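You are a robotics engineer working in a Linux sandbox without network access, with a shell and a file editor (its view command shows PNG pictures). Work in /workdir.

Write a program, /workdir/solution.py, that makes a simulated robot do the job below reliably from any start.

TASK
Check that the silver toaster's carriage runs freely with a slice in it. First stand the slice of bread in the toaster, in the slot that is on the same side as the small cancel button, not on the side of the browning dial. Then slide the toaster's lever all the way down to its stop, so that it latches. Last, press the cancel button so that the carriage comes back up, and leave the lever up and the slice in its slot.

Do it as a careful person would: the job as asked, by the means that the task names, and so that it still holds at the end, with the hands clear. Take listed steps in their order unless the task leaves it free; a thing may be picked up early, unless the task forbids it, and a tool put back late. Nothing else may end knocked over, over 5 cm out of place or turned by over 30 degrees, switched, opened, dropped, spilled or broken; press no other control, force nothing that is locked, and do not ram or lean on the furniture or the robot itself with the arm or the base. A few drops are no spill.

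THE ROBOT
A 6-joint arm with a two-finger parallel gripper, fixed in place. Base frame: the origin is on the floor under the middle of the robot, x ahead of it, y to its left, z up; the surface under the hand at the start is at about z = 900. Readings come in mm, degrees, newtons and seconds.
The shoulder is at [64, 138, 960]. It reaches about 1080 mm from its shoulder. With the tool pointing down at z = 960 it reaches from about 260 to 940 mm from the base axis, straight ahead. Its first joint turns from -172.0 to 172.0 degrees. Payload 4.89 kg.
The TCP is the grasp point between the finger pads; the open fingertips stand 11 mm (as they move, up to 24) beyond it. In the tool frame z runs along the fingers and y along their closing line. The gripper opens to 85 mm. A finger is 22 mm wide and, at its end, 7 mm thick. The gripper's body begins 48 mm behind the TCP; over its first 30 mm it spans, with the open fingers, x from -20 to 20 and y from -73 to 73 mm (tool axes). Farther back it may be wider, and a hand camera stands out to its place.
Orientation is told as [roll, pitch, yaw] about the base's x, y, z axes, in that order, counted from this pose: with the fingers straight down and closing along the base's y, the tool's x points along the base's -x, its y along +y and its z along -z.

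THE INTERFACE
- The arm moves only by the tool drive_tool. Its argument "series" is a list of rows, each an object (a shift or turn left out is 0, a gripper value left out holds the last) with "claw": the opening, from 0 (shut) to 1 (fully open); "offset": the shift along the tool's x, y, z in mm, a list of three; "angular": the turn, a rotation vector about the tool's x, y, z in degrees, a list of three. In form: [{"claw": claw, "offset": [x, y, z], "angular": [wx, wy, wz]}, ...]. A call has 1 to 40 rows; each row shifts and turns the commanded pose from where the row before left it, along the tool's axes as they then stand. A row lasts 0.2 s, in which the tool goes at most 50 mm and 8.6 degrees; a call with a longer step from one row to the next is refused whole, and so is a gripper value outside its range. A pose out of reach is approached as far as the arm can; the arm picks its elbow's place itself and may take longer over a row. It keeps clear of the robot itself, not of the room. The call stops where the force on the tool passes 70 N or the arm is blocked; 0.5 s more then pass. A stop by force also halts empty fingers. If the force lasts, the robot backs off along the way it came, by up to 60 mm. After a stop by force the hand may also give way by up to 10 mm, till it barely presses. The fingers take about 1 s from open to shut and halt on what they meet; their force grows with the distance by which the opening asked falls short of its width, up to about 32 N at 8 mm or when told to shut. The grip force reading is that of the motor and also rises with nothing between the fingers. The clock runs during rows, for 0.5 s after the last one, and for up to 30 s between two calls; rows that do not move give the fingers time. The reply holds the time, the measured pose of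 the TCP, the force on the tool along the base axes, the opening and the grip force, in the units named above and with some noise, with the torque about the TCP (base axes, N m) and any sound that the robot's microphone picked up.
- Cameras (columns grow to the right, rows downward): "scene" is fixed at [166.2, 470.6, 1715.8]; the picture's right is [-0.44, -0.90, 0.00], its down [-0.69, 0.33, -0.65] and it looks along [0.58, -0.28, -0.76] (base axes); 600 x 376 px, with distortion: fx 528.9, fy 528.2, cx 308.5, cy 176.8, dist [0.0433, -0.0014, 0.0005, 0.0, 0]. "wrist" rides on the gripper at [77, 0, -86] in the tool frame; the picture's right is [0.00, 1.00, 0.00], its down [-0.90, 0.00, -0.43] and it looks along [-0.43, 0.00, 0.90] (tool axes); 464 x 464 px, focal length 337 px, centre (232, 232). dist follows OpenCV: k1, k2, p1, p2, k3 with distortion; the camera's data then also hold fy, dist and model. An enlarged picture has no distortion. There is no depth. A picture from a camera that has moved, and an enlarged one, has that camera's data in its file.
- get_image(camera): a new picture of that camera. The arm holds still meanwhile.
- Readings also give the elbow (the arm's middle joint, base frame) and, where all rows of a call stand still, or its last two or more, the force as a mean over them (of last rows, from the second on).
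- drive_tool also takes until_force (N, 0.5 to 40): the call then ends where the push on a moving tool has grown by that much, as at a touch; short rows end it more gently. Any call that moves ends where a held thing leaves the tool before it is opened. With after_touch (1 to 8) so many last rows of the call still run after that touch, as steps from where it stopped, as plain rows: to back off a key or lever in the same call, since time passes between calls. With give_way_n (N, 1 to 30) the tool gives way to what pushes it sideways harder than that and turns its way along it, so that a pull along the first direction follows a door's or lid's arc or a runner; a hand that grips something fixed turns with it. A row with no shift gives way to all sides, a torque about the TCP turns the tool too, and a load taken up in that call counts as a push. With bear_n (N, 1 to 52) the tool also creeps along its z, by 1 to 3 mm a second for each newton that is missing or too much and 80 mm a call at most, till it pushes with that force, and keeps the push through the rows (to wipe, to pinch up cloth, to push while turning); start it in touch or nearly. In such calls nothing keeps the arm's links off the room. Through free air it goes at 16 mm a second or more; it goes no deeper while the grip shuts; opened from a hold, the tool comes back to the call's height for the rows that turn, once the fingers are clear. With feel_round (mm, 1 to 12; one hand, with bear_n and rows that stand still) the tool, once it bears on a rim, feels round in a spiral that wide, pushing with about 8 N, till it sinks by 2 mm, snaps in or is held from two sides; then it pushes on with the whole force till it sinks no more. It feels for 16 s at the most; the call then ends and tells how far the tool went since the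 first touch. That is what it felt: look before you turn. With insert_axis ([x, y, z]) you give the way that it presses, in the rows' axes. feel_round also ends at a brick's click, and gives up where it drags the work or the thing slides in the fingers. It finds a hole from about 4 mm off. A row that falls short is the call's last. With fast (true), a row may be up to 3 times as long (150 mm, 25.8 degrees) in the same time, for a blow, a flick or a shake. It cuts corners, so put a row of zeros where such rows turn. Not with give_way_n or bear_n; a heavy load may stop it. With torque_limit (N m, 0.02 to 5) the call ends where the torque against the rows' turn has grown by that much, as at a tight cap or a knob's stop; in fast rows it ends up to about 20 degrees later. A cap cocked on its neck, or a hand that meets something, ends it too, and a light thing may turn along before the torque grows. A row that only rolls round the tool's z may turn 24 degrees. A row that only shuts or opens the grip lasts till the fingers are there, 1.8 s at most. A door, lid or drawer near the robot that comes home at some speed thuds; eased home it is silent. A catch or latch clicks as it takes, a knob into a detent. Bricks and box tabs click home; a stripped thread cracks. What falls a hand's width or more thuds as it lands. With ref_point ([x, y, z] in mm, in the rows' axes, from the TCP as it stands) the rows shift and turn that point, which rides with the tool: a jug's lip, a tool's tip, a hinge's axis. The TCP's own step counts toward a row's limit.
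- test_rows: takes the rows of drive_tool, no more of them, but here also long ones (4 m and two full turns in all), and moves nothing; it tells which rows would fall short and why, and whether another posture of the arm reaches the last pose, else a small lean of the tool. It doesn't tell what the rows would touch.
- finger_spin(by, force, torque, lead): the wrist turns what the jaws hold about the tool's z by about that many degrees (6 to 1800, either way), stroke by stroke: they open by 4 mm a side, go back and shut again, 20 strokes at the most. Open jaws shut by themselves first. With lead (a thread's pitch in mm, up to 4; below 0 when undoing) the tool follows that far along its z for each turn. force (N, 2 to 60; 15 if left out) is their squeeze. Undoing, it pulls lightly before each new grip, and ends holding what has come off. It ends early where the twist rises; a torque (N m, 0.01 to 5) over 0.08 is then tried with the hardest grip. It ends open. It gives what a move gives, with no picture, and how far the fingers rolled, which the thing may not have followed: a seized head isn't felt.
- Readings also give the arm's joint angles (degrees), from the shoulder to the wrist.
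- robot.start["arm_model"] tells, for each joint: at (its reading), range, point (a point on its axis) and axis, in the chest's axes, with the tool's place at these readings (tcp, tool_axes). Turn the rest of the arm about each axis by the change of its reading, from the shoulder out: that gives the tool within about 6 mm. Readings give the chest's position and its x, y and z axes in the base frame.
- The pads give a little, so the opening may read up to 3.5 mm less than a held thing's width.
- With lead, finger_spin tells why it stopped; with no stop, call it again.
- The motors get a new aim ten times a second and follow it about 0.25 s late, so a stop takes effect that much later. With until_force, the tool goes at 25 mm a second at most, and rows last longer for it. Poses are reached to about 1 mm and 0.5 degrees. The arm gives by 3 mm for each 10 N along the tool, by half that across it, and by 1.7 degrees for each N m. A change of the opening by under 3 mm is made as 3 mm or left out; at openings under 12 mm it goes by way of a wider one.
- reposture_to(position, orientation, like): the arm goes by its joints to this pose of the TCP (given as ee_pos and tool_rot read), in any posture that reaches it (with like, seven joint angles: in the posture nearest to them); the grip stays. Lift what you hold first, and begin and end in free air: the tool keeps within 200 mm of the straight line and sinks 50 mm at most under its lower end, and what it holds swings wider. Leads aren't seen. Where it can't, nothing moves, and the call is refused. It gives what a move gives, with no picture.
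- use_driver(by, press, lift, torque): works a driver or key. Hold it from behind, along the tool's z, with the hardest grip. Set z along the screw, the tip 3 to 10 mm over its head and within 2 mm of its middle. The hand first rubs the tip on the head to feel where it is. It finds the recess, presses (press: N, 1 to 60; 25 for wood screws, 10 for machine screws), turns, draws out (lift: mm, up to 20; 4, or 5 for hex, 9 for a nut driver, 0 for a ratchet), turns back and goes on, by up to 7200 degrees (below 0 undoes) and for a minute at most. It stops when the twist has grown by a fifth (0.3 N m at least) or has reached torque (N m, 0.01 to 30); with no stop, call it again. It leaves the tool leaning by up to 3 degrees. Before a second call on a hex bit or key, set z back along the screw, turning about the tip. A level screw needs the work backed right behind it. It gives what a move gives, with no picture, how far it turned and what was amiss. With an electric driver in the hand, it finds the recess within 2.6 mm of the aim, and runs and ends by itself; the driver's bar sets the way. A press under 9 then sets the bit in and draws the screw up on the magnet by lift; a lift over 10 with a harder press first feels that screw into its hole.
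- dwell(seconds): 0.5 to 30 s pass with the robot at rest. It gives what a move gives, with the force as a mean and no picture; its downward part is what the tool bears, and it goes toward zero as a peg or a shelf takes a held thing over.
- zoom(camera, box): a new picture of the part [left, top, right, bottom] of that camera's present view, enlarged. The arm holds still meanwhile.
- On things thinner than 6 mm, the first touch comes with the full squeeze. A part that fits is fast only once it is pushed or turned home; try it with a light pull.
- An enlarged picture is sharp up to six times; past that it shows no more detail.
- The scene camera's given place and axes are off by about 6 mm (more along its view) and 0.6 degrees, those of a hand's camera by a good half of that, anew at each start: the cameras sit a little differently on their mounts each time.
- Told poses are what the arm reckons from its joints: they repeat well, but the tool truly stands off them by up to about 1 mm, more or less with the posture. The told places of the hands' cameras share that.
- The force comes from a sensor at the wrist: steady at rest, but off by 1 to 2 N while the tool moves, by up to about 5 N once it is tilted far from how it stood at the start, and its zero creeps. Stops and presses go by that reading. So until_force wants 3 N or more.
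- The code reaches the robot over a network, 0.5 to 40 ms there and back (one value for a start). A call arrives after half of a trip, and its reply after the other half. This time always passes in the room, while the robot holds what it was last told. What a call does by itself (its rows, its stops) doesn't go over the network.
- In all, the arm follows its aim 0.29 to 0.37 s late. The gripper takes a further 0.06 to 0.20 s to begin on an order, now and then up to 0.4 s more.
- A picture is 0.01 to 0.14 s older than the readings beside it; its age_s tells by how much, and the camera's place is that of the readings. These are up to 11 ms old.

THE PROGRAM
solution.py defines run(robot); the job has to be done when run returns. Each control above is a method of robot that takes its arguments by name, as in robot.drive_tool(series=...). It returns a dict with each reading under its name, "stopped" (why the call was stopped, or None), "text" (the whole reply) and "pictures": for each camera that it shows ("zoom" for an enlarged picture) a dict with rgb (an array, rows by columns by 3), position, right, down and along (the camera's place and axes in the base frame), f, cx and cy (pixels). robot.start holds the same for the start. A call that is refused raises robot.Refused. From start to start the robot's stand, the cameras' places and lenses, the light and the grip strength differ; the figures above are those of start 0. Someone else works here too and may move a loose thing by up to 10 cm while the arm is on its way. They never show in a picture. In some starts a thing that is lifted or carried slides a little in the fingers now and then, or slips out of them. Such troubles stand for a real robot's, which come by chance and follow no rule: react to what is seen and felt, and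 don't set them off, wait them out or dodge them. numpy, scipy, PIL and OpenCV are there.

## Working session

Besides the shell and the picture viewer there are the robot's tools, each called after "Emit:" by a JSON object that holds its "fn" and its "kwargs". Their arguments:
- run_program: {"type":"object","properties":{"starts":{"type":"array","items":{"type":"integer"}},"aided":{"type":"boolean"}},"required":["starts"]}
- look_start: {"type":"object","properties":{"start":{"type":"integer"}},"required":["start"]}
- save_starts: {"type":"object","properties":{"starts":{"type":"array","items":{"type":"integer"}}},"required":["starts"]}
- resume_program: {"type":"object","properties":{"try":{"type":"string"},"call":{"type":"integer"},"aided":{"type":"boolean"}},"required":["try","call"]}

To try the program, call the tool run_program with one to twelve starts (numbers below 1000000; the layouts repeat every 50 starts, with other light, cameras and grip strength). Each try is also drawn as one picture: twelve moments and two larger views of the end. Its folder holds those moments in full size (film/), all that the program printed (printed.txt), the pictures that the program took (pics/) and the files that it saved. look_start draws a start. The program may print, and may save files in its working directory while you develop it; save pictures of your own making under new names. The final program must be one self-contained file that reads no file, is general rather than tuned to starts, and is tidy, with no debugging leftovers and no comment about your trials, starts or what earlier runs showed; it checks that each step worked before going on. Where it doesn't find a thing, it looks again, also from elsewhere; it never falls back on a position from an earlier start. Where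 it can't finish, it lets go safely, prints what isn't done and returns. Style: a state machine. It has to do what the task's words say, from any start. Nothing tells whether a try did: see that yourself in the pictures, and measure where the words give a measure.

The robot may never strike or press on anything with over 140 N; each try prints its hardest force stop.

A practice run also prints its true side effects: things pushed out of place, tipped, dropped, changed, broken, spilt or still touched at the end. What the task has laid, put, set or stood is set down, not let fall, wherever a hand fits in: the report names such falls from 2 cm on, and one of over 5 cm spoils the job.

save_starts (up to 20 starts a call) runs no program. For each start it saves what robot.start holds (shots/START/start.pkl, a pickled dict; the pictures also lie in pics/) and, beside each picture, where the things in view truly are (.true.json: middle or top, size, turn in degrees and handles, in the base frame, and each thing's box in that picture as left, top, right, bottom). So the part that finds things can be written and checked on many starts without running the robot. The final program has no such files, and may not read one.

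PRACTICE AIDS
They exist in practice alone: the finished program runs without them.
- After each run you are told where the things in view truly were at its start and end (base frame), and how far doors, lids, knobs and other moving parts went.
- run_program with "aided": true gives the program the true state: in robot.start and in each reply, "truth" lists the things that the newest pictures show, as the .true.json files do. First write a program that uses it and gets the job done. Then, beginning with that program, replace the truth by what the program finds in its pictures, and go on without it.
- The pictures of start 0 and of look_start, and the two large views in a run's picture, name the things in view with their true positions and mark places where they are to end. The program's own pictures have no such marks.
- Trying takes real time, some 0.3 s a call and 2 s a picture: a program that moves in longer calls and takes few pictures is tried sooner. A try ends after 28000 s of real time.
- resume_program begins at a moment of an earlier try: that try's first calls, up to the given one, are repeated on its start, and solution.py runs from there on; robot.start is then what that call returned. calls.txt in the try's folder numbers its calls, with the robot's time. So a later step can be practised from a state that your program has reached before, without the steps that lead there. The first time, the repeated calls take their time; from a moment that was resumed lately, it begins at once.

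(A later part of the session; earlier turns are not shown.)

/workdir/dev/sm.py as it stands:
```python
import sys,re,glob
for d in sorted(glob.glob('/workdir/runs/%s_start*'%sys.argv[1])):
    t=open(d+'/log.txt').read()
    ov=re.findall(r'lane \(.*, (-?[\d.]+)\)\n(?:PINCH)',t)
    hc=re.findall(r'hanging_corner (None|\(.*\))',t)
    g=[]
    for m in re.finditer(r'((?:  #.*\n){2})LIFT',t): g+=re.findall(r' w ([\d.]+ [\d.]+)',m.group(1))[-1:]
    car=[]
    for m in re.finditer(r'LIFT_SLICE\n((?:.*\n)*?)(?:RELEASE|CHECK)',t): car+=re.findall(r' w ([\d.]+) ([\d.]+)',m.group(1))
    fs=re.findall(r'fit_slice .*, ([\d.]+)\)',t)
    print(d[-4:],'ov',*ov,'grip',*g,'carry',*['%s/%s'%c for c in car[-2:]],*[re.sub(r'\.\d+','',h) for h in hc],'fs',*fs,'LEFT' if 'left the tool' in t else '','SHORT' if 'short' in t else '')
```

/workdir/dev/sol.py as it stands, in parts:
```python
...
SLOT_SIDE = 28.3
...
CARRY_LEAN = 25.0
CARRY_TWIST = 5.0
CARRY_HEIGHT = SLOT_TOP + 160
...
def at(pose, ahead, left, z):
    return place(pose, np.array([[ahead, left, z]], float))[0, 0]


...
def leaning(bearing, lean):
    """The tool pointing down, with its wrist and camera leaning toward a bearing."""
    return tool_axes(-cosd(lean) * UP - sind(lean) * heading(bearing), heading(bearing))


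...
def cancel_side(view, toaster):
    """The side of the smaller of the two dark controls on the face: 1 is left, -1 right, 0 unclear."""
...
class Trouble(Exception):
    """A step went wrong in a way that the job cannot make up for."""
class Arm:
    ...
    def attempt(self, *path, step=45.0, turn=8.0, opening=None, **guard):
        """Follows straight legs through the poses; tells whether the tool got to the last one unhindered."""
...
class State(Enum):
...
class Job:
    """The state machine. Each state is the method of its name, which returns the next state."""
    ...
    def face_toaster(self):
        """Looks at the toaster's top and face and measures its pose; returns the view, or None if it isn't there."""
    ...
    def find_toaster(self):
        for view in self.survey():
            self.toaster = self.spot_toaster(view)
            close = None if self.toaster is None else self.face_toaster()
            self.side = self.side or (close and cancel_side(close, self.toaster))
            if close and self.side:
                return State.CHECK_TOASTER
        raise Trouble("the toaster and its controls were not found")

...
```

Emit:
{"fn": "run_program", "kwargs": {"starts": [303,308,305,309,311,314]}}

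```text
start 303: the program ran to its end; ended at 158 s after 108 calls; force stops 0; side effects: none; picture: runs/036_start303/film.png
truly, at the start (base frame, mm): slice of bread middle [890.0, 183.0, 913.0]; left toaster slot top [781.0, 481.0, 1020.0], turned 45.0 degrees; toaster lever middle [778.0, 439.0, 1026.0], slid to -0.0 (shut 0.0, open 76.0); toaster cancel button middle [682.0, 386.0, 938.0], slid to -0.0 (shut 0.0, open 2.0)
truly, at the end (base frame, mm): slice of bread middle [776.0, 466.0, 1075.0]; toaster lever middle [778.0, 439.0, 1026.0], slid to -0.0 (shut 0.0, open 76.0); toaster cancel button middle [682.0, 386.0, 938.0], slid to -0.0 (shut 0.0, open 2.0); toaster browning dial middle [722.0, 341.0, 938.0], turned to 100.0 degrees (shut 0.0, open 250.0); toaster middle [800.0, 461.0, 995.0], turned -45.0 degrees; kitchen scale tare button middle [505.0, 455.0, 919.0], slid to -0.0 (shut 0.0, open 2.0); side plate middle [891.0, 184.0, 910.0], turned -45.0 degrees; kitchen scale middle [527.0, 555.0, 909.0], turned -45.0 degrees
truly, parts that move: toaster lever slides from 0 (shut) to 76 (open) mm: -0 at the start, -0 to 75.7 on the way, -0 at the end; toaster cancel button slides from 0 (shut) to 2 (open) mm: -0 at the start, -0 to 1.6 on the way, -0 at the end; toaster browning dial turns from 0 (shut) to 250 (open) degrees: 100 at the start, 100 to 100 on the way, 100 at the end; kitchen scale tare button slides from 0 (shut) to 2 (open) mm: -0 at the start, -0 to -0 on the way, -0 at the end; kettle lid turns from 0 (shut) to 82 (open) degrees: -0 at the start, -0 to -0 on the way, -0 at the end; kettle switch turns from 0 (shut) to 14 (open) degrees: 0 at the start, 0 to 0 on the way, 0 at the end
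SLIP near [ 850.6  177.7 1197.9] Done: the slice stands in the cancel-side slot; the lever latched and came back up on cancel.
finT cheT finP insS sliS insS pinS lifS cheT finP insS cenS insS sliS insS pinS lifS insS relS cheT latL cheT preC cheT

start 308: the program ran to its end; ended at 164 s after 109 calls; force stops 0; side effects: none; picture: runs/036_start308/film.png
truly, at the start (base frame, mm): slice of bread middle [890.0, 183.0, 913.0]; toaster lever middle [778.0, 439.0, 1026.0], slid to -0.0 (shut 0.0, open 76.0); toaster cancel button middle [682.0, 386.0, 938.0], slid to -0.0 (shut 0.0, open 2.0)
truly, at the end (base frame, mm): slice of bread middle [776.0, 482.0, 1068.0]; toaster lever middle [778.0, 439.0, 1026.0], slid to -0.0 (shut 0.0, open 76.0); toaster cancel button middle [682.0, 386.0, 938.0], slid to -0.0 (shut 0.0, open 2.0); toaster browning dial middle [722.0, 341.0, 938.0], turned to 100.0 degrees (shut 0.0, open 250.0); toaster middle [800.0, 461.0, 995.0], turned -45.0 degrees; kitchen scale tare button middle [505.0, 455.0, 919.0], slid to -0.0 (shut 0.0, open 2.0); kitchen scale middle [527.0, 555.0, 909.0], turned -45.0 degrees; side plate middle [891.0, 184.0, 910.0], turned -45.0 degrees
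truly, parts that move: toaster lever slides from 0 (shut) to 76 (open) mm: -0 at the start, -0 to 75.7 on the way, -0 at the end; toaster cancel button slides from 0 (shut) to 2 (open) mm: -0 at the start, -0 to 1.6 on the way, -0 at the end; toaster browning dial turns from 0 (shut) to 250 (open) degrees: 100 at the start, 100 to 100 on the way, 100 at the end; kitchen scale tare button slides from 0 (shut) to 2 (open) mm: -0 at the start, -0 to -0 on the way, -0 at the end; kettle lid turns from 0 (shut) to 82 (open) degrees: -0 at the start, -0 to -0 on the way, -0 at the end; kettle switch turns from 0 (shut) to 14 (open) degrees: 0 at the start, 0 to 0 on the way, 0 at the end
SLIP near [ 807.7  304.4 1249.9] Done: the slice stands in the cancel-side slot; the lever latched and came back up on cancel.
finT cheT finP insS sliS insS pinS lifS insS cheT finP insS cenS insS sliS insS pinS insS pinS lifS insS relS cheT latL cheT preC cheT

start 305: the program ran to its end; ended at 148 s after 101 calls; force stops 0; side effects: none; picture: runs/036_start305/film.png
truly, at the start (base frame, mm): slice of bread middle [820.0, 183.0, 913.0]; toaster lever middle [708.0, 439.0, 1026.0], slid to -0.0 (shut 0.0, open 76.0); toaster cancel button middle [612.0, 386.0, 938.0], slid to -0.0 (shut 0.0, open 2.0); kitchen scale tare button middle [434.0, 455.0, 919.0], slid to -0.0 (shut 0.0, open 2.0); kitchen scale middle [456.0, 555.0, 909.0], turned -45.0 degrees
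truly, at the end (base frame, mm): slice of bread middle [700.0, 479.0, 1074.0]; toaster lever middle [708.0, 439.0, 1026.0], slid to -0.0 (shut 0.0, open 76.0); toaster cancel button middle [612.0, 386.0, 938.0], slid to -0.0 (shut 0.0, open 2.0); toaster browning dial middle [652.0, 341.0, 938.0], turned to 100.0 degrees (shut 0.0, open 250.0); toaster middle [730.0, 461.0, 995.0], turned -45.0 degrees; kitchen scale tare button middle [434.0, 455.0, 919.0], slid to -0.0 (shut 0.0, open 2.0); kitchen scale middle [456.0, 555.0, 909.0], turned -45.0 degrees; side plate middle [820.0, 184.0, 910.0], turned -45.0 degrees
truly, parts that move: toaster lever slides from 0 (shut) to 76 (open) mm: -0 at the start, -0 to 75.7 on the way, -0 at the end; toaster cancel button slides from 0 (shut) to 2 (open) mm: -0 at the start, -0 to 1.6 on the way, -0 at the end; kitchen scale tare button slides from 0 (shut) to 2 (open) mm: -0 at the start, -0 to -0 on the way, -0 at the end; toaster browning dial turns from 0 (shut) to 250 (open) degrees: 100 at the start, 100 to 100 on the way, 100 at the end; kettle switch turns from 0 (shut) to 14 (open) degrees: 0 at the start, 0 to 0 on the way, 0 at the end; kettle lid turns from 0 (shut) to 82 (open) degrees: -0 at the start, -0 to -0 on the way, -0 at the end
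SLIP near [ 781.7  180.  1164.4] Done: the slice stands in the cancel-side slot; the lever latched and came back up on cancel.
finT cheT finP insS sliS insS pinS lifS cheT finP insS cenS insS sliS insS pinS lifS insS relS cheT latL cheT preC cheT

start 309: the program ran to its end; ended at 187 s after 115 calls; force stops 0; side effects: none; picture: runs/036_start309/film.png
truly, at the start (base frame, mm): slice of bread middle [855.0, 148.0, 913.0]; toaster lever middle [743.0, 404.0, 1026.0], slid to -0.0 (shut 0.0, open 76.0); toaster cancel button middle [647.0, 350.0, 938.0], slid to -0.0 (shut 0.0, open 2.0)
truly, at the end (base frame, mm): slice of bread middle [739.0, 445.0, 1069.0]; toaster lever middle [743.0, 404.0, 1026.0], slid to -0.0 (shut 0.0, open 76.0); toaster cancel button middle [647.0, 350.0, 938.0], slid to -0.0 (shut 0.0, open 2.0); toaster browning dial middle [687.0, 305.0, 938.0], turned to 100.0 degrees (shut 0.0, open 250.0); toaster middle [765.0, 426.0, 995.0], turned -45.0 degrees; kitchen scale tare button middle [469.0, 420.0, 919.0], slid to -0.0 (shut 0.0, open 2.0); kitchen scale middle [491.0, 520.0, 909.0], turned -45.0 degrees; side plate middle [856.0, 149.0, 910.0], turned -45.0 degrees
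truly, parts that move: toaster lever slides from 0 (shut) to 76 (open) mm: -0 at the start, -0 to 75.7 on the way, -0 at the end; toaster cancel button slides from 0 (shut) to 2 (open) mm: -0 at the start, -0 to 1.7 on the way, -0 at the end; toaster browning dial turns from 0 (shut) to 250 (open) degrees: 100 at the start, 100 to 100 on the way, 100 at the end; kitchen scale tare button slides from 0 (shut) to 2 (open) mm: -0 at the start, -0 to -0 on the way, -0 at the end; kettle lid turns from 0 (shut) to 82 (open) degrees: -0 at the start, -0 to -0 on the way, -0 at the end; kettle switch turns from 0 (shut) to 14 (open) degrees: 0 at the start, 0 to 0 on the way, 0 at the end
SLIP near [ 806.3  135.6 1250.3] Done: the slice stands in the cancel-side slot; the lever latched and came back up on cancel.
finT cheT finP insS sliS insS pinS lifS cheT finP insS cenS insS cenS insS sliS insS pinS insS pinS lifS insS relS cheT latL cheT preC cheT

start 311: the program ran to its end; ended at 150 s after 101 calls; force stops 0; side effects: none; picture: runs/036_start311/film.png
truly, at the start (base frame, mm): slice of bread middle [890.0, 112.0, 913.0]; toaster lever middle [778.0, 369.0, 1026.0], slid to -0.0 (shut 0.0, open 76.0); toaster cancel button middle [682.0, 315.0, 938.0], slid to -0.0 (shut 0.0, open 2.0)
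truly, at the end (base frame, mm): slice of bread middle [771.0, 407.0, 1073.0]; toaster lever middle [778.0, 369.0, 1026.0], slid to -0.0 (shut 0.0, open 76.0); toaster cancel button middle [682.0, 315.0, 938.0], slid to -0.0 (shut 0.0, open 2.0); toaster browning dial middle [722.0, 270.0, 938.0], turned to 100.0 degrees (shut 0.0, open 250.0); toaster middle [800.0, 390.0, 995.0], turned -45.0 degrees; kitchen scale tare button middle [505.0, 385.0, 919.0], slid to -0.0 (shut 0.0, open 2.0); kitchen scale middle [527.0, 484.0, 909.0], turned -45.0 degrees; side plate middle [891.0, 113.0, 910.0], turned -45.0 degrees
truly, parts that move: toaster lever slides from 0 (shut) to 76 (open) mm: -0 at the start, -0 to 75.7 on the way, -0 at the end; toaster cancel button slides from 0 (shut) to 2 (open) mm: -0 at the start, -0 to 1.6 on the way, -0 at the end; toaster browning dial turns from 0 (shut) to 250 (open) degrees: 100 at the start, 100 to 100 on the way, 100 at the end; kitchen scale tare button slides from 0 (shut) to 2 (open) mm: -0 at the start, -0 to -0 on the way, -0 at the end; kettle lid turns from 0 (shut) to 82 (open) degrees: -0 at the start, -0 to -0 on the way, -0 at the end; kettle switch turns from 0 (shut) to 14 (open) degrees: 0 at the start, 0 to 0 on the way, 0 at the end
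SLIP near [ 847.4  106.7 1164.2] Done: the slice stands in the cancel-side slot; the lever latched and came back up on cancel.
finT cheT finP insS sliS insS pinS lifS cheT finP insS cenS insS sliS insS pinS lifS insS relS cheT latL cheT preC cheT

start 314: the program ran to its end; ended at 164 s after 106 calls; force stops 0; side effects: none; picture: runs/036_start314/film.png
truly, at the start (base frame, mm): slice of bread middle [855.0, 148.0, 913.0]; toaster lever middle [743.0, 404.0, 1026.0], slid to -0.0 (shut 0.0, open 76.0); toaster cancel button middle [647.0, 350.0, 938.0], slid to -0.0 (shut 0.0, open 2.0); kitchen scale tare button middle [469.0, 420.0, 919.0], slid to -0.0 (shut 0.0, open 2.0); kitchen scale middle [491.0, 520.0, 909.0], turned -45.0 degrees
truly, at the end (base frame, mm): slice of bread middle [741.0, 446.0, 1068.0]; toaster lever middle [743.0, 404.0, 1026.0], slid to -0.0 (shut 0.0, open 76.0); toaster cancel button middle [647.0, 350.0, 938.0], slid to -0.0 (shut 0.0, open 2.0); toaster browning dial middle [687.0, 305.0, 938.0], turned to 100.0 degrees (shut 0.0, open 250.0); toaster middle [765.0, 426.0, 995.0], turned -45.0 degrees; kitchen scale tare button middle [469.0, 420.0, 919.0], slid to -0.0 (shut 0.0, open 2.0); kitchen scale middle [491.0, 520.0, 909.0], turned -45.0 degrees; side plate middle [856.0, 149.0, 910.0], turned -45.0 degrees
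truly, parts that move: toaster lever slides from 0 (shut) to 76 (open) mm: -0 at the start, -0 to 75.7 on the way, -0 at the end; toaster cancel button slides from 0 (shut) to 2 (open) mm: -0 at the start, -0 to 1.6 on the way, -0 at the end; kitchen scale tare button slides from 0 (shut) to 2 (open) mm: -0 at the start, -0 to -0 on the way, -0 at the end; toaster browning dial turns from 0 (shut) to 250 (open) degrees: 100 at the start, 100 to 100 on the way, 100 at the end; kettle lid turns from 0 (shut) to 82 (open) degrees: -0 at the start, -0 to -0 on the way, -0 at the end; kettle switch turns from 0 (shut) to 14 (open) degrees: 0 at the start, 0 to 0 on the way, 0 at the end
SLIP near [ 810.   138.9 1250. ] Done: the slice stands in the cancel-side slot; the lever latched and came back up on cancel.
finT cheT finP insS sliS insS pinS lifS cheT finP insS cenS insS sliS insS pinS insS pinS lifS insS relS cheT latL cheT preC cheT
```

```bash
cd /workdir; python3 dev/sm.py 036; python3 - <<'E'
import cv2,numpy as np,glob
ims=[]
for d in sorted(glob.glob('runs/036_*')):
    p=sorted(glob.glob(d+'/p[0-9][0-9].png'))[-1]; im=cv2.imread(p); cv2.putText(im,d[-3:],(5,20),0,.6,(0,255,0),2); ims.append(im)
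cv2.imwrite('dev/v.png',np.vstack([np.hstack(ims[:3]),np.hstack(ims[3:])]))
E
```

```text
t303 ov 25.65 25.38 grip 4.8 3.7 6.8 0.7 carry 6.8/0.6 6.8/0.7 None (103, 4) (106, 3) (69, 3) fs 0.87 0.35 0.36 0.86 0.54 0.66 0.71 0.56 0.85 0.36 0.37 0.85 0.52 0.54  
t305 ov 27.37 28.57 grip 7.9 1.3 9.4 1.7 carry 9.4/1.8 9.4/2.0 None (94, 4) (94, 3) (57, 5) fs 0.81 0.33 0.42 0.82 0.55 0.51 0.66 0.55 0.79 0.32 0.39 0.81 0.55 0.46  
t308 ov 25.72 28.73 27.53 grip 9.6 1.0 6.4 2.3 carry 6.0/2.3 6.0/1.9 (100, 6) None (86, 4) (85, 4) (68, 3) fs 0.85 0.79 0.39 0.84 0.54 0.60 0.62 0.43 0.84 0.34 0.44 0.58 0.58 0.21 0.59 0.58 0.17  
t309 ov 29.60 26.12 26.35 grip 6.1 2.6 7.6 1.9 carry 7.6/1.5 7.6/1.7 (37, -8) (87, 3) (88, 3) (63, 2) fs 0.69 0.40 0.35 0.74 0.53 0.44 0.55 0.46 0.64 0.29 0.67 0.28 0.42 0.52 0.47 0.14 0.54 0.47 0.13  
t311 ov 30.61 32.13 grip 9.2 1.3 9.6 1.2 carry 9.6/1.0 9.6/1.5 None (94, 2) (95, 2) (71, 5) fs 0.83 0.45 0.41 0.81 0.56 0.41 0.67 0.55 0.76 0.28 0.48 0.80 0.39 0.35  
t314 ov 27.99 25.72 24.69 grip 9.4 1.5 9.7 1.7 carry 9.7/1.2 9.7/0.7 None (88, 4) (88, 3) (60, 3) fs 0.78 0.32 0.40 0.80 0.56 0.54 0.63 0.55 0.77 0.41 0.46 0.54 0.47 0.16 0.52 0.49 0.17  
```

View /workdir/dev/v.png

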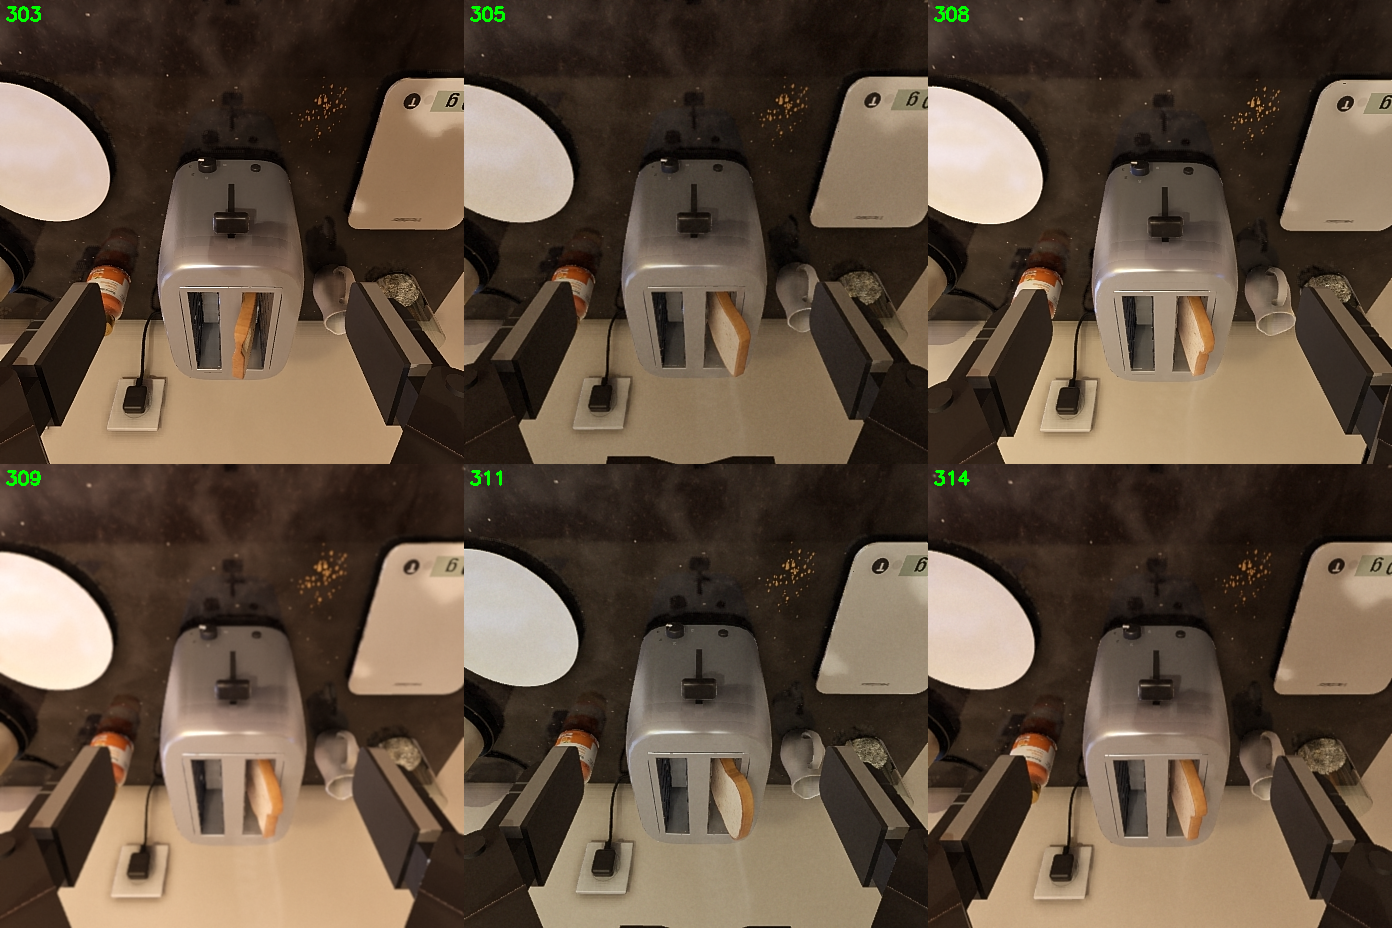

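```bash
cd /workdir; cp dev/sol.py dev/sol_v3.py; cat > dev/gr.py <<'E'
import sys,re,glob
for pre in sys.argv[1:]:
  for d in sorted(glob.glob('/workdir/runs/%s_start*'%pre)):
    try:t=open(d+'/log.txt').read()
    except: continue
    for m in re.finditer(r'PINCH_SLICE\n((?:  .*\n)*?)LIFT',t):
        g=re.findall(r' t ([\d.]+) .* w ([\d.]+) ([\d.]+)',m.group(1))
        i=[k for k,x in enumerate(g) if float(x[1])<20][0]
        print(d[-12:],' '.join('%s/%s(%.1f)'%(g[k][1],g[k][2],float(g[k][0])-float(g[k-1][0])) for k in range(i,len(g))))
E
python3 dev/gr.py 028 030 034 036
```

```text
028_start212 14.4/0.0(1.5) 9.6/2.2(1.1) 9.6/1.7(1.2) 9.2/1.7(0.9) 9.2/1.4(1.1)
028_start216 13.6/0.0(1.5) 11.2/0.1(1.7) 10.0/0.2(1.8) 10.0/0.0(0.9) 10.0/0.1(1.1) 6.0/1.6(1.3) 6.0/1.5(1.1) 6.0/1.5(0.8) 6.0/1.4(1.1)
028_start223 13.6/0.0(1.4) 8.4/2.6(1.2) 8.0/2.7(1.0) 8.0/1.8(0.8) 8.0/1.7(1.1)
028_start224 14.4/0.0(1.4) 9.7/1.9(1.0) 9.7/1.4(1.1) 9.1/1.5(0.8) 9.1/1.9(1.0)
028_start225 14.5/0.1(1.5) 9.2/2.1(1.2) 9.2/2.1(1.0) 9.2/1.5(0.9) 9.2/1.8(1.0)
028_start226 14.5/0.1(1.2) 9.7/2.1(1.0) 9.7/1.6(1.1) 9.7/1.6(0.8) 9.7/1.2(1.1)
030_start227 13.6/0.0(1.2) 9.9/2.0(1.1) 9.9/1.8(1.1) 9.9/1.4(0.8) 9.5/1.5(1.1)
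030_start228 14.4/0.0(1.5) 9.6/1.9(1.0) 9.6/1.4(1.0) 9.6/1.5(0.9) 9.6/1.1(1.0)
030_start229 13.6/0.2(1.3) 10.1/2.1(1.0) 10.1/1.5(1.1) 10.1/1.7(0.9) 10.1/2.2(1.1)
030_start230 14.4/0.0(1.4) 9.7/2.1(1.0) 9.1/1.9(1.0) 9.1/1.2(0.8) 9.1/2.2(1.0)
030_start231 13.6/0.0(1.5) 10.4/1.4(1.0) 9.9/1.4(1.0) 9.9/1.2(0.8) 9.9/0.9(1.0)
030_start232 14.4/0.0(1.3) 9.6/2.3(1.0) 9.2/1.7(1.0) 9.2/1.9(0.8) 9.2/2.1(1.1)
030_start233 13.9/0.0(1.4) 9.9/2.5(1.4) 9.6/1.2(1.0) 9.6/1.3(0.8) 9.6/1.5(1.1)
030_start234 14.4/0.0(1.5) 9.7/2.3(1.0) 9.4/1.2(1.1) 9.4/1.1(0.8) 9.4/1.8(1.0)
030_start235 14.3/0.1(1.3) 9.2/2.5(1.1) 9.2/1.1(1.1) 9.2/1.5(0.9) 9.2/1.7(1.1)
030_start236 14.5/0.0(1.4) 10.1/1.9(1.0) 10.1/1.2(1.1) 10.1/1.4(0.8) 9.7/1.6(1.0)
030_start237 14.3/0.0(1.5) 9.4/2.1(1.1) 9.4/2.1(1.1) 9.4/1.3(0.9) 9.4/1.5(1.1)
030_start238 13.6/0.1(1.5) 9.6/1.8(1.1) 9.6/1.4(1.1) 9.6/1.8(0.9) 9.6/1.2(1.1)
034_start300 13.6/0.1(1.5) 10.1/1.3(1.3) 9.4/1.3(1.1) 9.4/1.7(0.9) 9.4/1.4(1.1)
034_start300 13.6/0.0(1.5) 10.1/2.3(1.1) 9.4/1.7(1.1) 9.4/1.4(0.9) 9.4/1.4(1.1)
034_start301 13.9/0.1(1.3) 6.9/5.2(1.1) 6.9/3.0(1.1) 6.3/3.1(0.9) 6.3/3.2(1.2)
034_start301 14.5/0.1(1.5) 9.6/1.1(1.3) 9.6/1.1(1.1) 9.6/1.5(1.0) 9.6/1.0(1.1)
034_start302 14.3/0.0(1.5) 9.7/2.3(1.1) 9.7/1.1(1.1) 9.7/1.2(0.8) 9.7/0.7(1.1)
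034_start303 13.6/0.1(1.4) 6.0/5.6(1.0) 5.2/4.9(1.0) 5.2/4.3(0.8) 4.8/4.1(1.0)
034_start308 13.6/0.0(1.4) 10.0/1.9(1.1) 10.0/1.1(1.0) 10.0/1.2(0.8) 9.6/1.3(1.1)
034_start310 14.3/0.0(1.4) 9.1/3.0(1.2) 9.1/1.7(1.0) 9.1/2.0(0.8) 9.1/2.2(0.9)
034_start310 13.6/0.4(1.1) 8.0/2.8(1.0) 7.7/2.0(1.0) 7.7/2.2(0.8) 7.7/1.3(1.0)
036_start303 13.6/0.1(1.2) 6.0/6.4(1.0) 5.2/5.4(1.0) 4.8/5.1(0.8) 4.8/3.7(1.0)
036_start303 14.0/0.0(1.4) 10.0/0.0(1.0) 10.0/0.0(1.0) 10.0/0.1(0.8) 10.0/0.1(1.0) 6.8/0.9(1.4) 6.8/0.7(1.0) 6.8/1.0(0.8) 6.8/0.7(1.0)
036_start305 13.7/0.1(1.4) 8.3/2.8(1.2) 7.9/2.1(1.0) 7.9/2.2(0.7) 7.9/1.3(1.0)
036_start305 14.4/0.0(1.4) 9.7/2.3(1.0) 9.4/1.7(0.9) 9.4/1.4(0.8) 9.4/1.7(1.0)
036_start308 13.6/0.0(1.4) 10.0/1.3(1.0) 10.0/1.5(1.1) 9.6/1.2(0.8) 9.6/1.0(1.0)
036_start308 14.0/0.1(1.4) 6.8/3.6(1.2) 6.4/3.1(1.1) 6.4/2.3(0.8) 6.4/2.3(1.0)
036_start309 14.1/0.0(1.6) 6.7/4.6(1.3) 6.3/2.9(1.1) 6.3/3.0(0.9) 6.1/2.6(1.2)
036_start309 13.7/0.1(1.3) 8.0/2.5(1.2) 7.6/2.0(1.1) 7.6/2.1(0.9) 7.6/1.9(1.2)
036_start311 14.4/0.2(1.3) 9.2/2.0(1.0) 9.2/1.5(1.1) 9.2/1.9(0.8) 9.2/1.3(1.1)
036_start311 13.7/0.0(1.5) 9.6/1.1(1.7) 9.6/0.8(1.1) 9.6/1.2(0.8) 9.6/1.2(1.1)
036_start314 14.4/0.1(1.5) 9.7/2.4(1.1) 9.7/1.4(1.0) 9.7/1.2(0.9) 9.4/1.5(1.1)
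036_start314 14.4/0.0(1.5) 10.1/1.4(1.1) 10.1/2.0(1.1) 9.7/1.0(0.9) 9.7/1.7(1.0)
```

```bash
cd /workdir; python3 dev/gr.py 019 014; ls runs/019_start216 | head -8; for r in 020 021 022 023 024; do echo "-- $r"; cat runs/${r}_start216/printed.txt | cut -c1-200 | head -14; done; for r in 025 026 027; do echo "-- $r"; cat runs/${r}_start223/printed.txt | cut -c1-200| head -14; done
```

```text
019_start212 14.4/0.0(1.5) 9.2/1.8(1.3) 9.2/1.4(1.1)
019_start213 13.5/0.0(1.3) 9.6/2.0(1.0) 9.6/1.9(1.1)
019_start214 13.6/0.0(1.5) 10.5/2.1(1.0) 9.9/1.2(1.0)
019_start215 13.6/0.0(1.4) 8.1/2.3(1.1) 8.1/1.6(1.1)
019_start217 14.4/0.1(1.5) 9.3/2.2(1.0) 9.3/1.7(1.1)
019_start218 14.4/0.1(1.5) 9.6/1.9(1.0) 9.3/1.6(1.1)
019_start219 14.4/0.0(1.5) 9.6/2.0(1.0) 9.6/1.4(1.1)
019_start220 14.4/0.1(1.5) 9.2/2.6(1.1) 9.2/1.4(1.0)
019_start221 14.5/0.0(1.4) 9.6/2.0(1.0) 9.6/1.9(1.0)
019_start222 13.7/0.0(1.4) 9.5/1.6(1.2) 9.5/1.3(1.1)
019_start223 13.6/0.1(1.3) 8.4/2.6(1.0) 8.0/1.9(1.0)
014_start202 13.6/0.1(1.5) 8.4/2.4(1.1) 8.1/1.8(1.0)
014_start203 14.4/0.0(1.4) 9.6/1.7(1.2) 9.3/1.3(1.1)
014_start204 13.6/0.1(1.5) 8.0/2.4(1.1) 8.0/2.1(1.1)
014_start205 14.4/0.1(1.3) 9.5/1.4(1.0) 9.5/1.6(1.1)
014_start206 14.0/0.1(1.4) 6.0/4.7(0.8) 5.7/3.8(1.0)
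014_start207 13.7/0.1(1.5) 10.3/1.3(1.1) 9.9/0.9(1.0)
014_start208 14.5/0.0(1.2) 9.9/1.7(1.1) 9.6/1.3(1.1)
014_start209 14.4/0.0(1.5) 9.6/2.5(1.0) 9.6/1.8(1.1)
014_start210 14.3/0.0(1.5) 9.6/1.1(1.1) 9.6/1.4(1.1)
014_start211 13.6/0.1(1.2) 9.9/0.9(1.0) 9.9/1.4(1.0)
calls.txt
film
film.png
log.txt
p01.pkl
p01.png
p02.pkl
p02.png
-- 020
start | t 37.6 p [788.7  43.7 943.4] F [-0.9 -1.1  0.6] w 13.6 0.0 q [-18, 34, 0, 112, 200, 57, 69]  
grip | t 39.3 p [788.7  43.8 943.4] F [-1.4 -1.1  0.6] w 10.9 0.1 q [-18, 34, 0, 112, 200, 57, 69] stopped in row 1: the held thing left the tool; the commanded pose is now the measured one 
time_s: 39.3
ee_pos: [788.7, 43.8, 943.4]
tool_rot: [60.1, 0.4, -69.4]
contact_force: [-1.4, -1.1, 0.6]
mean force: [-0.96, -1.15, 0.58]
moment: [0.03, -0.02, 0.1]
grip_width: 10.9
grasp_force: 0.1
joint angles: [-17.8, 34.4, 0.0, 112.0, 200.1, 57.2, 68.7]
elbow: [291.0, -67.0, 1311.1]
joints allow a turn about the tool's z of: [100.0, -240.0]
chest position: [-0.1, -0.1, 959.9]
-- 021
start | t 37.6 p [788.7  43.7 943.4] F [-0.9 -1.1  0.6] w 13.6 0.0 q [-18, 34, 0, 112, 200, 57, 69]  
grip | t 39.3 p [788.7  43.8 943.4] F [-1.4 -1.1  0.6] w 10.9 0.1 q [-18, 34, 0, 112, 200, 57, 69] stopped in row 1: the held thing left the tool; the commanded pose is now the measured one 
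dict_keys(['stopped', 'text', 'every row is in reach', 'truth', 'pictures'])
None None None
None None None
None None None
None None None
None None None
None None None
None None None
None None None
None None None
None None None
None None None
-- 022
start | t 37.6 p [788.7  43.7 943.4] F [-0.9 -1.1  0.6] w 13.6 0.0 q [-18, 34, 0, 112, 200, 57, 69]  
grip | t 39.4 p [788.4  45.5 943.4] F [-1.1 -1.1  0.7] w 10.0 0.1 q [-18, 34, 0, 112, 200, 57, 69] stopped in row 1: the held thing left the tool; the commanded pose is now the measured one 
wait | t 41.6 p [788.4  45.5 943.3] F [-1.4 -1.2  0.5] w 10.0 0.0 q [-18, 34, 0, 112, 200, 57, 69]  
-- 023
13 ((1.1, 12.8, 0.2, ''), (12.8, 0.2))
12 ((1.1, 12.1, 0.6, ''), (12.1, 0.3))
11.5 ((1.1, 11.2, 1.1, ''), (11.2, 0.1))
11 ((1.1, 11.6, 0.5, ''), (11.6, 1.2))
10.5 ((1.1, 11.2, 1.0, ''), (10.9, 0.3))
10 ((1.1, 10.4, 1.3, ''), (10.4, 1.6))
9.5 ((1.1, 9.5, 1.5, ''), (9.5, 1.4))
9 ((1.3, 9.5, 1.8, ''), (9.5, 1.2))
-- 024
20 10 1.1/10.4/1.4 1.1/6.8/3.3 1.3/10.0/0.8 1.1/6.5/3.7 1.1/9.5/1.4 1.1/10.9/0.6 1.1/9.5/0.9 1.3/10.0/1.5 1.3/10.4/0.7 1.3/10.4/0.2 1.5/6.5/3.4 1.3/10.4/0.1 1.0/10.4/0.3 1.5/9.5/1.1
20 9.5 1.1/9.5/0.5 1.3/9.2/0.7 1.3/9.2/1.0 1.3/5.3/4.2 1.0/10.0/0.1 1.4/10.0/0.0 1.1/10.0/0.1 1.1/10.0/0.0 1.3/10.0/0.0 1.3/10.0/0.0 1.1/10.0/0.1 1.0/10.4/0.1 1.3/8.8/0.9 1.3/9.5/0.5
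16 9.5 1.1/9.5/0.3 1.1/9.5/0.2 1.1/9.2/0.4 1.1/8.8/0.6 1.0/9.5/0.3 1.1/9.5/0.2 1.3/9.5/0.0 1.1/9.5/0.7 1.3/9.2/0.1 1.1/10.0/0.0 1.0/8.8/0.4 1.1/9.5/0.5 1.1/9.5/0.4 1.3/9.2/0.2
14 10.5 1.6/10.4/0.0 1.6/10.4/0.1 1.6/10.4/0.0 1.5/10.4/0.1 1.1/10.4/0.1 1.6/10.4/0.0 1.5/10.9/0.2 1.6/10.9/0.0 1.6/10.9/0.0 1.6/10.9/0.0 1.5/10.9/0.1 1.6/10.9/0.0 1.6/10.9/0.0 1.6/10.9/0.1
14 10 1.5/10.0/0.1 1.1/10.0/0.1 1.1/10.0/0.1 1.1/10.0/0.0 1.1/10.0/0.0 1.1/10.4/0.0 1.1/10.4/0.0 1.1/10.4/0.0 1.1/10.4/0.1 1.1/10.4/0.1 1.0/10.4/0.0 1.1/10.4/0.0 1.1/10.4/0.0 1.1/9.2/0.0
14 9.5 1.1/8.8/0.6 1.1/10.0/0.3 1.1/9.5/0.4 1.1/9.5/0.3 1.1/9.5/0.2 1.1/9.5/0.1 1.1/9.2/0.3 1.1/8.8/1.1 1.1/10.0/0.0 1.1/10.0/0.1 1.1/10.0/0.0 1.1/10.0/0.1 1.1/10.0/0.0 1.1/10.0/0.1
-- 025
12
0 39.9 [796.  122.2 965.9] 8.0 2.2  [846.0, 138.0, 928.0]
2 40.9 [805.4 130.7 989.3] 8.0 1.8  [847.0, 141.0, 940.0]
4 42.0 [ 816.9  143.2 1008.9] 8.0 2.0  [850.0, 145.0, 952.0]
6 43.6 [ 831.8  158.4 1026.5] 9.2 1.1  [853.0, 152.0, 958.0]
8 44.7 [ 847.3  172.6 1042.4] 9.2 1.0  [860.0, 163.0, 970.0]
10 45.9 [ 862.5  188.5 1059.7] 9.2 1.0  [872.0, 175.0, 986.0]
-- 026
16 11 1.0/11.2/1.4>10.8/1.1 1.0/11.2/1.3>11.2/0.4 1.2/11.6/0.9>11.6/0.5 1.0/10.8/1.2>10.8/1.0 1.0/11.2/0.7>11.2/1.4 1.2/8.4/1.6>8.4/1.9 1.1/11.6/0.3>11.6/0.0 1.0/10.8/0.6>10.8/0.2 1.0/11.2/0.8>11.2/0.
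16 10.5 1.1/10.4/0.6>10.4/0.7 1.2/10.8/0.8>10.8/0.7 1.0/10.8/0.8>10.8/0.6 1.0/11.2/1.1>11.2/0.6 1.0/10.4/1.2>10.4/0.4 1.0/10.8/0.6>10.8/0.8 1.0/10.8/0.5>10.8/0.4 1.0/11.2/0.1>11.2/0.3 1.0/10.4/0.9>10.
16 10 1.0/10.4/0.9>10.4/0.7 1.0/10.8/0.6>10.8/0.5 1.0/10.0/1.5>10.0/1.0 1.0/10.4/0.9>10.4/0.9 1.0/10.8/0.8>10.4/0.6 1.0/10.0/1.1>9.6/0.9 1.0/10.0/1.3>10.0/1.0 1.1/10.4/1.0>10.4/1.2 1.0/10.8/1.1>10.8/0
-- 027
reask 0.8/8.0/1.9 >2.6/8.0/2.0 >2.6/8.0/1.5 >2.7/8.0/1.8 >2.6/8.0/1.7 >2.6/8.0/1.3 >2.6/8.0/1.4 >2.6/8.0/1.8 >2.6/8.0/1.7 >2.7/8.0/1.7 >2.6/8.0/1.8
ask 8.5 0.8/8.0/1.8 >2.6/8.0/0.7 >2.6/8.0/1.7 >2.6/8.0/1.8 >2.6/8.0/1.8 >2.7/8.0/1.9 >2.6/8.0/1.5
ask 9 0.8/8.0/1.9 >2.6/8.0/1.9 >2.6/8.0/1.6 >2.7/8.0/1.9 >2.6/8.0/2.0 >2.6/8.0/1.8 >2.6/8.0/1.5
ask 7.5 0.8/8.0/1.6 >2.6/8.0/1.6 >2.6/8.0/1.4 >2.7/8.0/1.6 >2.6/8.0/1.2 >2.6/8.0/1.9 >2.6/8.0/1.7
ask 7 1.0/2.4/12.5 >2.6/2.0/12.0 >2.7/2.0/11.8 >2.6/2.0/11.4 >2.6/2.0/12.0 >2.6/2.0/11.5 >2.6/2.0/11.3
```

```bash
cd /workdir; grep -n -A14 "PINCH_SLICE" runs/019_start216/log.txt | cut -c1-200 | head -60; cat runs/026_start223/printed.txt
```

```text
53:PINCH_SLICE
54-    lane ([820.6  40.5 225.5], -93.27, 21.23)
55-  #23 t 28.9 [ 752.5   30.4 1031.6] F [-1.3 -0.6  1.3] w 37.6 0.0 [-21, 20, 0, 116, 188, 55, 66]  
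56-  #24 p09 wrist
57-    fit_slice ([843.5  66.8 226.   -7.   19.9], 0.49)
58-  #25 t 33.3 [753.8  30.2 940.5] F [-1.1 -1.3  0.9] w 37.6 0.0 [-20, 32, 0, 118, 202, 56, 66]  
59-  #26 t 36.4 [795.   46.5 952.7] F [-1.6 -1.3  0.6] w 37.6 0.0 [-17, 34, 0, 111, 199, 58, 69]  
60-  #27 t 37.6 [788.7  43.7 943.4] F [-0.9 -1.1  0.6] w 13.6 0.0 [-18, 34, 0, 112, 200, 57, 69]  
61-  #28 t 39.3 [788.7  43.8 943.4] F [-1.4 -1.1  0.6] w 10.9 0.1 [-18, 34, 0, 112, 200, 57, 69] stopped in row 1: the held thing left the tool; the commanded pose is now the measured one 
62-  #29 t 41.1 [788.6  43.8 943.4] F [-0.9 -0.6  0.5] w 10.0 0.2 [-18, 34, 0, 112, 200, 57, 69]  
63-  #30 t 42.4 [788.6  43.8 943.4] F [-1.2 -1.3  0.8] w 38.1 0.0 [-18, 34, 0, 112, 200, 57, 69]  
64-  #31 t 43.5 [788.6  43.8 943.4] F [-0.8 -1.4  0.4] w 38.1 0.1 [-18, 34, 0, 112, 200, 57, 69]  
65-  #32 t 45.2 [746.1  28.1 944. ] F [-1.1 -0.6  0.6] w 38.1 0.0 [-21, 31, 0, 119, 202, 55, 66]  
66-  #33 t 46.9 [ 753.    30.7 1030.3] F [-1.1 -0.8  0.8] w 38.1 0.1 [-20, 21, 0, 116, 189, 56, 66]  
67-INSPECT_SLICE
--
76:PINCH_SLICE
77-    lane ([820.7  40.  225.5], -95.65, 18.85)
78-  #37 t 56.6 [ 752.6   30.1 1030.6] F [-1.1 -1.1  0.6] w 38.4 0.1 [-21, 21, 0, 116, 190, 55, 66]  
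79-  #38 p11 wrist
80-    fit_slice ([846.5  67.2 230.2  -7.   19.6], 0.46)
81-  #39 t 61.0 [753.1  30.4 941. ] F [-1.3 -0.5  1. ] w 38.4 0.1 [-20, 32, 0, 118, 203, 56, 66]  
82-  #40 t 64.0 [795.1  45.8 952.5] F [-1.4 -1.2  0.6] w 38.4 0.1 [-18, 34, 0, 111, 198, 57, 69]  
83-  #41 t 65.3 [788.6  43.  943.8] F [-1.2 -0.9  1.1] w 13.6 0.1 [-18, 34, 0, 112, 201, 58, 69]  
84-  #42 t 66.4 [788.6  43.  943.6] F [-1.1 -0.8  0.7] w 9.2 0.0 [-18, 34, 0, 112, 200, 58, 68]  
85-  #43 t 67.5 [788.6  43.  943.6] F [-1.4 -0.8  0.7] w 9.2 0.0 [-18, 34, 0, 112, 200, 58, 68]  
86-  #44 t 68.8 [788.6  43.  943.6] F [-1.1 -1.2  0.7] w 38.4 0.0 [-18, 34, 0, 112, 200, 58, 68]  
87-  #45 t 69.9 [788.6  43.  943.6] F [-1.  -0.6  0.9] w 38.4 0.1 [-18, 34, 0, 112, 200, 58, 68]  
88-  #46 t 71.6 [746.6  28.  943.9] F [-1.1 -1.   0.4] w 38.1 0.1 [-21, 31, 0, 119, 202, 55, 66]  
89-  #47 t 73.3 [ 752.9   29.9 1030. ] F [-0.8 -0.6  0.4] w 38.1 0.1 [-20, 21, 0, 116, 189, 56, 66]  
90-INSPECT_SLICE
--
99:PINCH_SLICE
100-    lane ([822.1  39.9 226. ], -96.13, 18.37)
101-  #51 t 83.0 [ 754.3   29.3 1031. ] F [-0.8 -0.9  0.8] w 38.4 0.1 [-21, 21, 0, 116, 189, 55, 66]  
102-  #52 p13 wrist
103-    fit_slice ([847.5  67.8 228.2  -7.5  18.4], 0.44)
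104-  #53 t 87.4 [754.1  29.  940.2] F [-1.1 -0.8  1. ] w 38.4 0.0 [-21, 32, 0, 118, 202, 55, 66]  
105-  #54 t 90.7 [797.2  45.2 952.6] F [-1.5 -0.8  0.6] w 38.4 0.1 [-17, 34, 0, 110, 198, 58, 68]  
106-  #55 t 92.2 [790.1  42.7 943.6] F [-0.7 -0.6  0.7] w 14.5 0.0 [-18, 35, 0, 112, 200, 57, 68]  
107-  #56 t 93.3 [790.1  42.7 943.5] F [-0.9 -0.3  0.9] w 9.2 0.0 [-18, 35, 0, 112, 200, 57, 68]  
108-  #57 t 94.4 [790.1  42.7 943.5] F [-0.7 -0.9  0.8] w 9.2 0.0 [-18, 35, 0, 112, 200, 57, 68]  
109-  #58 t 96.1 [790.1  42.7 943.6] F [-0.7 -0.3  1. ] w 38.1 0.2 [-18, 35, 0, 112, 200, 57, 68]  
110-  #59 t 97.2 [790.1  42.7 943.6] F [-0.9 -0.5  0.8] w 38.1 0.1 [-18, 35, 0, 112, 200, 57, 68]  
111-  #60 t 98.8 [747.4  26.8 943.9] F [-0.8 -0.7  1.1] w 38.1 0.0 [-22, 31, 0, 119, 202, 54, 66]  
112-  #61 t 100.5 [ 754.4   28.8 1030.1] F [-1.  -0.2  0.8] w 38.1 0.0 [-21, 21, 0, 116, 189, 54, 66]  
113-INSPECT_SLICE
--
122:PINCH_SLICE
123-    lane ([822.3  39.4 226.5], -98.32, 16.18)
124-  #65 t 110.2 [ 755.8   28.1 1031.2] F [-1.4 -0.6  1.2] w 37.6 0.0 [-21, 21, 0, 115, 188, 54, 65]  
125-  #66 p15 wrist
126-    fit_slice ([849.8  69.  231.5  -8.   18.6], 0.44)
127-  #67 t 114.5 [755.1  28.8 940.2] F [-0.8 -0.5  0.9] w 37.6 0.1 [-21, 32, 0, 118, 201, 54, 65]  
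128-  #68 t 117.6 [797.   44.9 952.5] F [-1.3 -1.   0.2] w 37.6 0.0 [-18, 34, 0, 110, 198, 57, 68]  
129-  #69 t 119.1 [790.4  42.  942.8] F [-0.8 -0.6  0.8] w 13.6 0.1 [-18, 35, 0, 112, 200, 56, 67]  
130-  #70 t 120.2 [790.4  42.1 942.7] F [-1.4 -0.7  0.9] w 9.5 0.1 [-18, 35, 0, 112, 200, 57, 68]  
131-  #71 t 121.3 [790.4  42.1 942.7] F [-1.1 -0.7  1. ] w 9.5 0.1 [-18, 35, 0, 112, 200, 57, 68]  
132-  #72 t 122.6 [790.4  42.2 942.7] F [-0.9 -0.9  0.8] w 38.4 0.1 [-18, 35, 0, 112, 200, 57, 68]  
133-  #73 t 123.7 [790.4  42.1 942.7] F [-1.  -1.   0.8] w 38.4 0.1 [-18, 35, 0, 112, 200, 57, 68]  
16 11 1.0/11.2/1.4>10.8/1.1 1.0/11.2/1.3>11.2/0.4 1.2/11.6/0.9>11.6/0.5 1.0/10.8/1.2>10.8/1.0 1.0/11.2/0.7>11.2/1.4 1.2/8.4/1.6>8.4/1.9 1.1/11.6/0.3>11.6/0.0 1.0/10.8/0.6>10.8/0.2 1.0/11.2/0.8>11.2/0.4 1.0/11.2/0.7>11.2/0.6 1.3/8.0/2.2>8.0/1.5 1.0/11.2/0.5>11.2/0.3
16 10.5 1.1/10.4/0.6>10.4/0.7 1.2/10.8/0.8>10.8/0.7 1.0/10.8/0.8>10.8/0.6 1.0/11.2/1.1>11.2/0.6 1.0/10.4/1.2>10.4/0.4 1.0/10.8/0.6>10.8/0.8 1.0/10.8/0.5>10.8/0.4 1.0/11.2/0.1>11.2/0.3 1.0/10.4/0.9>10.4/1.0 1.0/10.8/0.7>10.8/1.2 5.6/10.8/0.6>10.8/0.2 1.0/11.2/0.2>11.2/0.6
16 10 1.0/10.4/0.9>10.4/0.7 1.0/10.8/0.6>10.8/0.5 1.0/10.0/1.5>10.0/1.0 1.0/10.4/0.9>10.4/0.9 1.0/10.8/0.8>10.4/0.6 1.0/10.0/1.1>9.6/0.9 1.0/10.0/1.3>10.0/1.0 1.1/10.4/1.0>10.4/1.2 1.0/10.8/1.1>10.8/0.8 1.0/10.0/1.7>9.6/0.9 1.0/10.0/1.2>10.0/1.2 1.1/10.4/1.0>10.4/1.0
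```

```bash
cd /workdir; sed -n '/^LATCH_LEVER/,$p' runs/030_start238/log.txt | cut -c1-230; for d in runs/030_* runs/036_* runs/028_*; do sed -n '/^PRESS_CANCEL/,/^CHECK/p' $d/log.txt | sed -n '4,5p' | sed 's/.*\] \(stopped in row [0-9]*\)\?[^;]*\(;[^;]*got\)\?/\1/' | tr '\n' '|' ; echo; done | sort | uniq -c
```

```text
LATCH_LEVER
  #48 t 69.8 [ 649.   310.7 1107.3] F [ 0.6 -1.1 -1.2] w 0.0 14.9 [13, 13, 0, 86, 114, 81, -31]  
  #49 p15 wrist
    knob_height 1060.00
  #50 t 74.9 [ 649.4  310.7 1011.2] F [ 0.6 -0.8  0.3] w 0.0 33.1 [13, 17, 0, 96, 129, 80, -31] stopped in row 21: the force on the tool changed by as much as was asked; the commanded pose now lies on the row's line, as far along 
  #51 t 76.2 [ 639.8  300.8 1115.7] F [ 1.6 -0.8 -1.3] w 0.0 32.5 [12, 11, 0, 87, 113, 80, -32]  
CHECK_TOASTER
  #53 t 77.7 [ 577.6  238.4 1243.5] F [ 0.9 -1.  -1.2] w 85.3 0.2 [6, 1, 0, 79, 93, 80, -37]  
  #54 p16 wrist
    fit_mount_error ([-1.1  4.3 -0.7], 0.82)
    sweep steel ([765. 425.  45.], 0.70)
    fit_shape steel ([765.8 426.5 225.1], 0.67)
    knob_height 994.00
PRESS_CANCEL
  #55 t 80.7 [577.4 279.8 995.8] F [ 1.4 -0.6 -1.5] w 0.0 34.5 [2, 9, 0, 132, 183, 57, -30]  
  #56 t 84.5 [617.6 319.6 943.8] F [ 2.1 -0.8 -0.9] w 0.0 34.1 [7, 22, 0, 125, 193, 60, -26]  
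  #57 t 87.4 [629.7 331.8 944.4] F [ 1.3 -2.3 -2.6] w 0.0 32.6 [8, 24, 0, 123, 192, 62, -25] stopped in row 12: the force on the tool changed by as much as was asked; the commanded pose now lies on the row's line, as far along as 
  #58 t 89.1 [ 564.   266.5 1073.2] F [ 2.3 -1.2 -2.2] w 0.0 34.9 [0, -3, 0, 129, 167, 56, -32]  
CHECK_TOASTER
  #60 t 91.0 [ 578.5  238.1 1243.9] F [ 0.6 -1.5 -1.1] w 85.3 0.0 [6, 1, 0, 79, 93, 80, -37]  
  #61 p17 wrist
    fit_mount_error ([-1.3  4.4 -0.7], 0.81)
    sweep steel ([765. 428.  45.], 0.76)
    fit_shape steel ([765.8 427.6 224.8], 0.72)
    knob_height 1069.00
    filled_slot -1
      1 stopped in row 10 pop, click||
      3 stopped in row 11 pop, click||
      8 stopped in row 12 pop, click||
      2 stopped in row 13 click, pop||
      5 stopped in row 13 pop, click||
      3 stopped in row 14 pop, click||
      1 stopped in row 15 pop, click||
      1 ||
```

```bash
cd /workdir; python3 - <<'E'
s=open('dev/sol.py').read()
s=s.replace('''            close = None if self.toaster is None else self.face_toaster()
            self.side = self.side or (close and cancel_side(close, self.toaster))
            if close and self.side:
                return State.CHECK_TOASTER
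''','''            close_view = None if self.toaster is None else self.face_toaster()
            if close_view is not None:
                self.side = self.side or cancel_side(close_view, self.toaster)
                if self.side:
                    return State.CHECK_TOASTER
''')
open('dev/sol.py','w').write(s)
E
cat > dev/fail.py <<'E'

def _boom(self):
    self.arm.attempt((at(self.toaster, 30, self.side * SLOT_SIDE, CARRY_HEIGHT), leaning(self.toaster[2] - CARRY_TWIST, CARRY_LEAN)), step=30)
    raise Trouble("forced")
Job.insert_slice = _boom
_run0 = run
def run(robot):
    _run0(robot)
    P = robot.get_image(camera="scene")["pictures"]["scene"]; cv2.imwrite("end.png", P["rgb"][:, :, ::-1])
E
cat dev/sol.py dev/trace.py dev/fail.py > solution.py
```

```text
(no output)
```

Emit:
{"fn": "run_program", "kwargs": {"starts": [320]}}

```text
start 320: the program ran to its end; ended at 95 s after 48 calls; force stops 0; side effects: toaster lever was not taken as far as it goes; picture: runs/037_start320/film.png
truly, at the start (base frame, mm): slice of bread middle [820.0, 183.0, 913.0]; toaster lever middle [708.0, 439.0, 1026.0], slid to -0.0 (shut 0.0, open 76.0)
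truly, at the end (base frame, mm): slice of bread middle [771.0, 132.0, 921.0]; toaster lever middle [708.0, 439.0, 1026.0], slid to -0.0 (shut 0.0, open 76.0); side plate middle [820.0, 184.0, 910.0], turned -45.0 degrees; toaster browning dial middle [652.0, 341.0, 938.0], turned to 100.0 degrees (shut 0.0, open 250.0); yellow mug middle [931.0, 8.0, 948.0], turned 155.0 degrees; toaster middle [730.0, 461.0, 995.0], turned -45.0 degrees
truly, parts that move: toaster lever slides from 0 (shut) to 76 (open) mm: -0 at the start, -0 to -0 on the way, -0 at the end; toaster browning dial turns from 0 (shut) to 250 (open) degrees: 100 at the start, 100 to 100 on the way, 100 at the end; toaster cancel button slides from 0 (shut) to 2 (open) mm: -0 at the start, -0 to -0 on the way, -0 at the end; kitchen scale tare button slides from 0 (shut) to 2 (open) mm: -0 at the start, -0 to -0 on the way, -0 at the end; kettle lid turns from 0 (shut) to 82 (open) degrees: -0 at the start, -0 to -0 on the way, -0 at the end; kettle switch turns from 0 (shut) to 14 (open) degrees: 0 at the start, 0 to 0 on the way, 0 at the end; top wide drawer slides from 0 (shut) to 360 (open) mm: 0 at the start, 0 to 0 on the way, 0 at the end
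Stopped: forced. Not done: standing the slice in its slot; latching the lever; releasing the lever with the cancel button.
finT cheT finP insS sliS insS pinS insS pinS lifS
```

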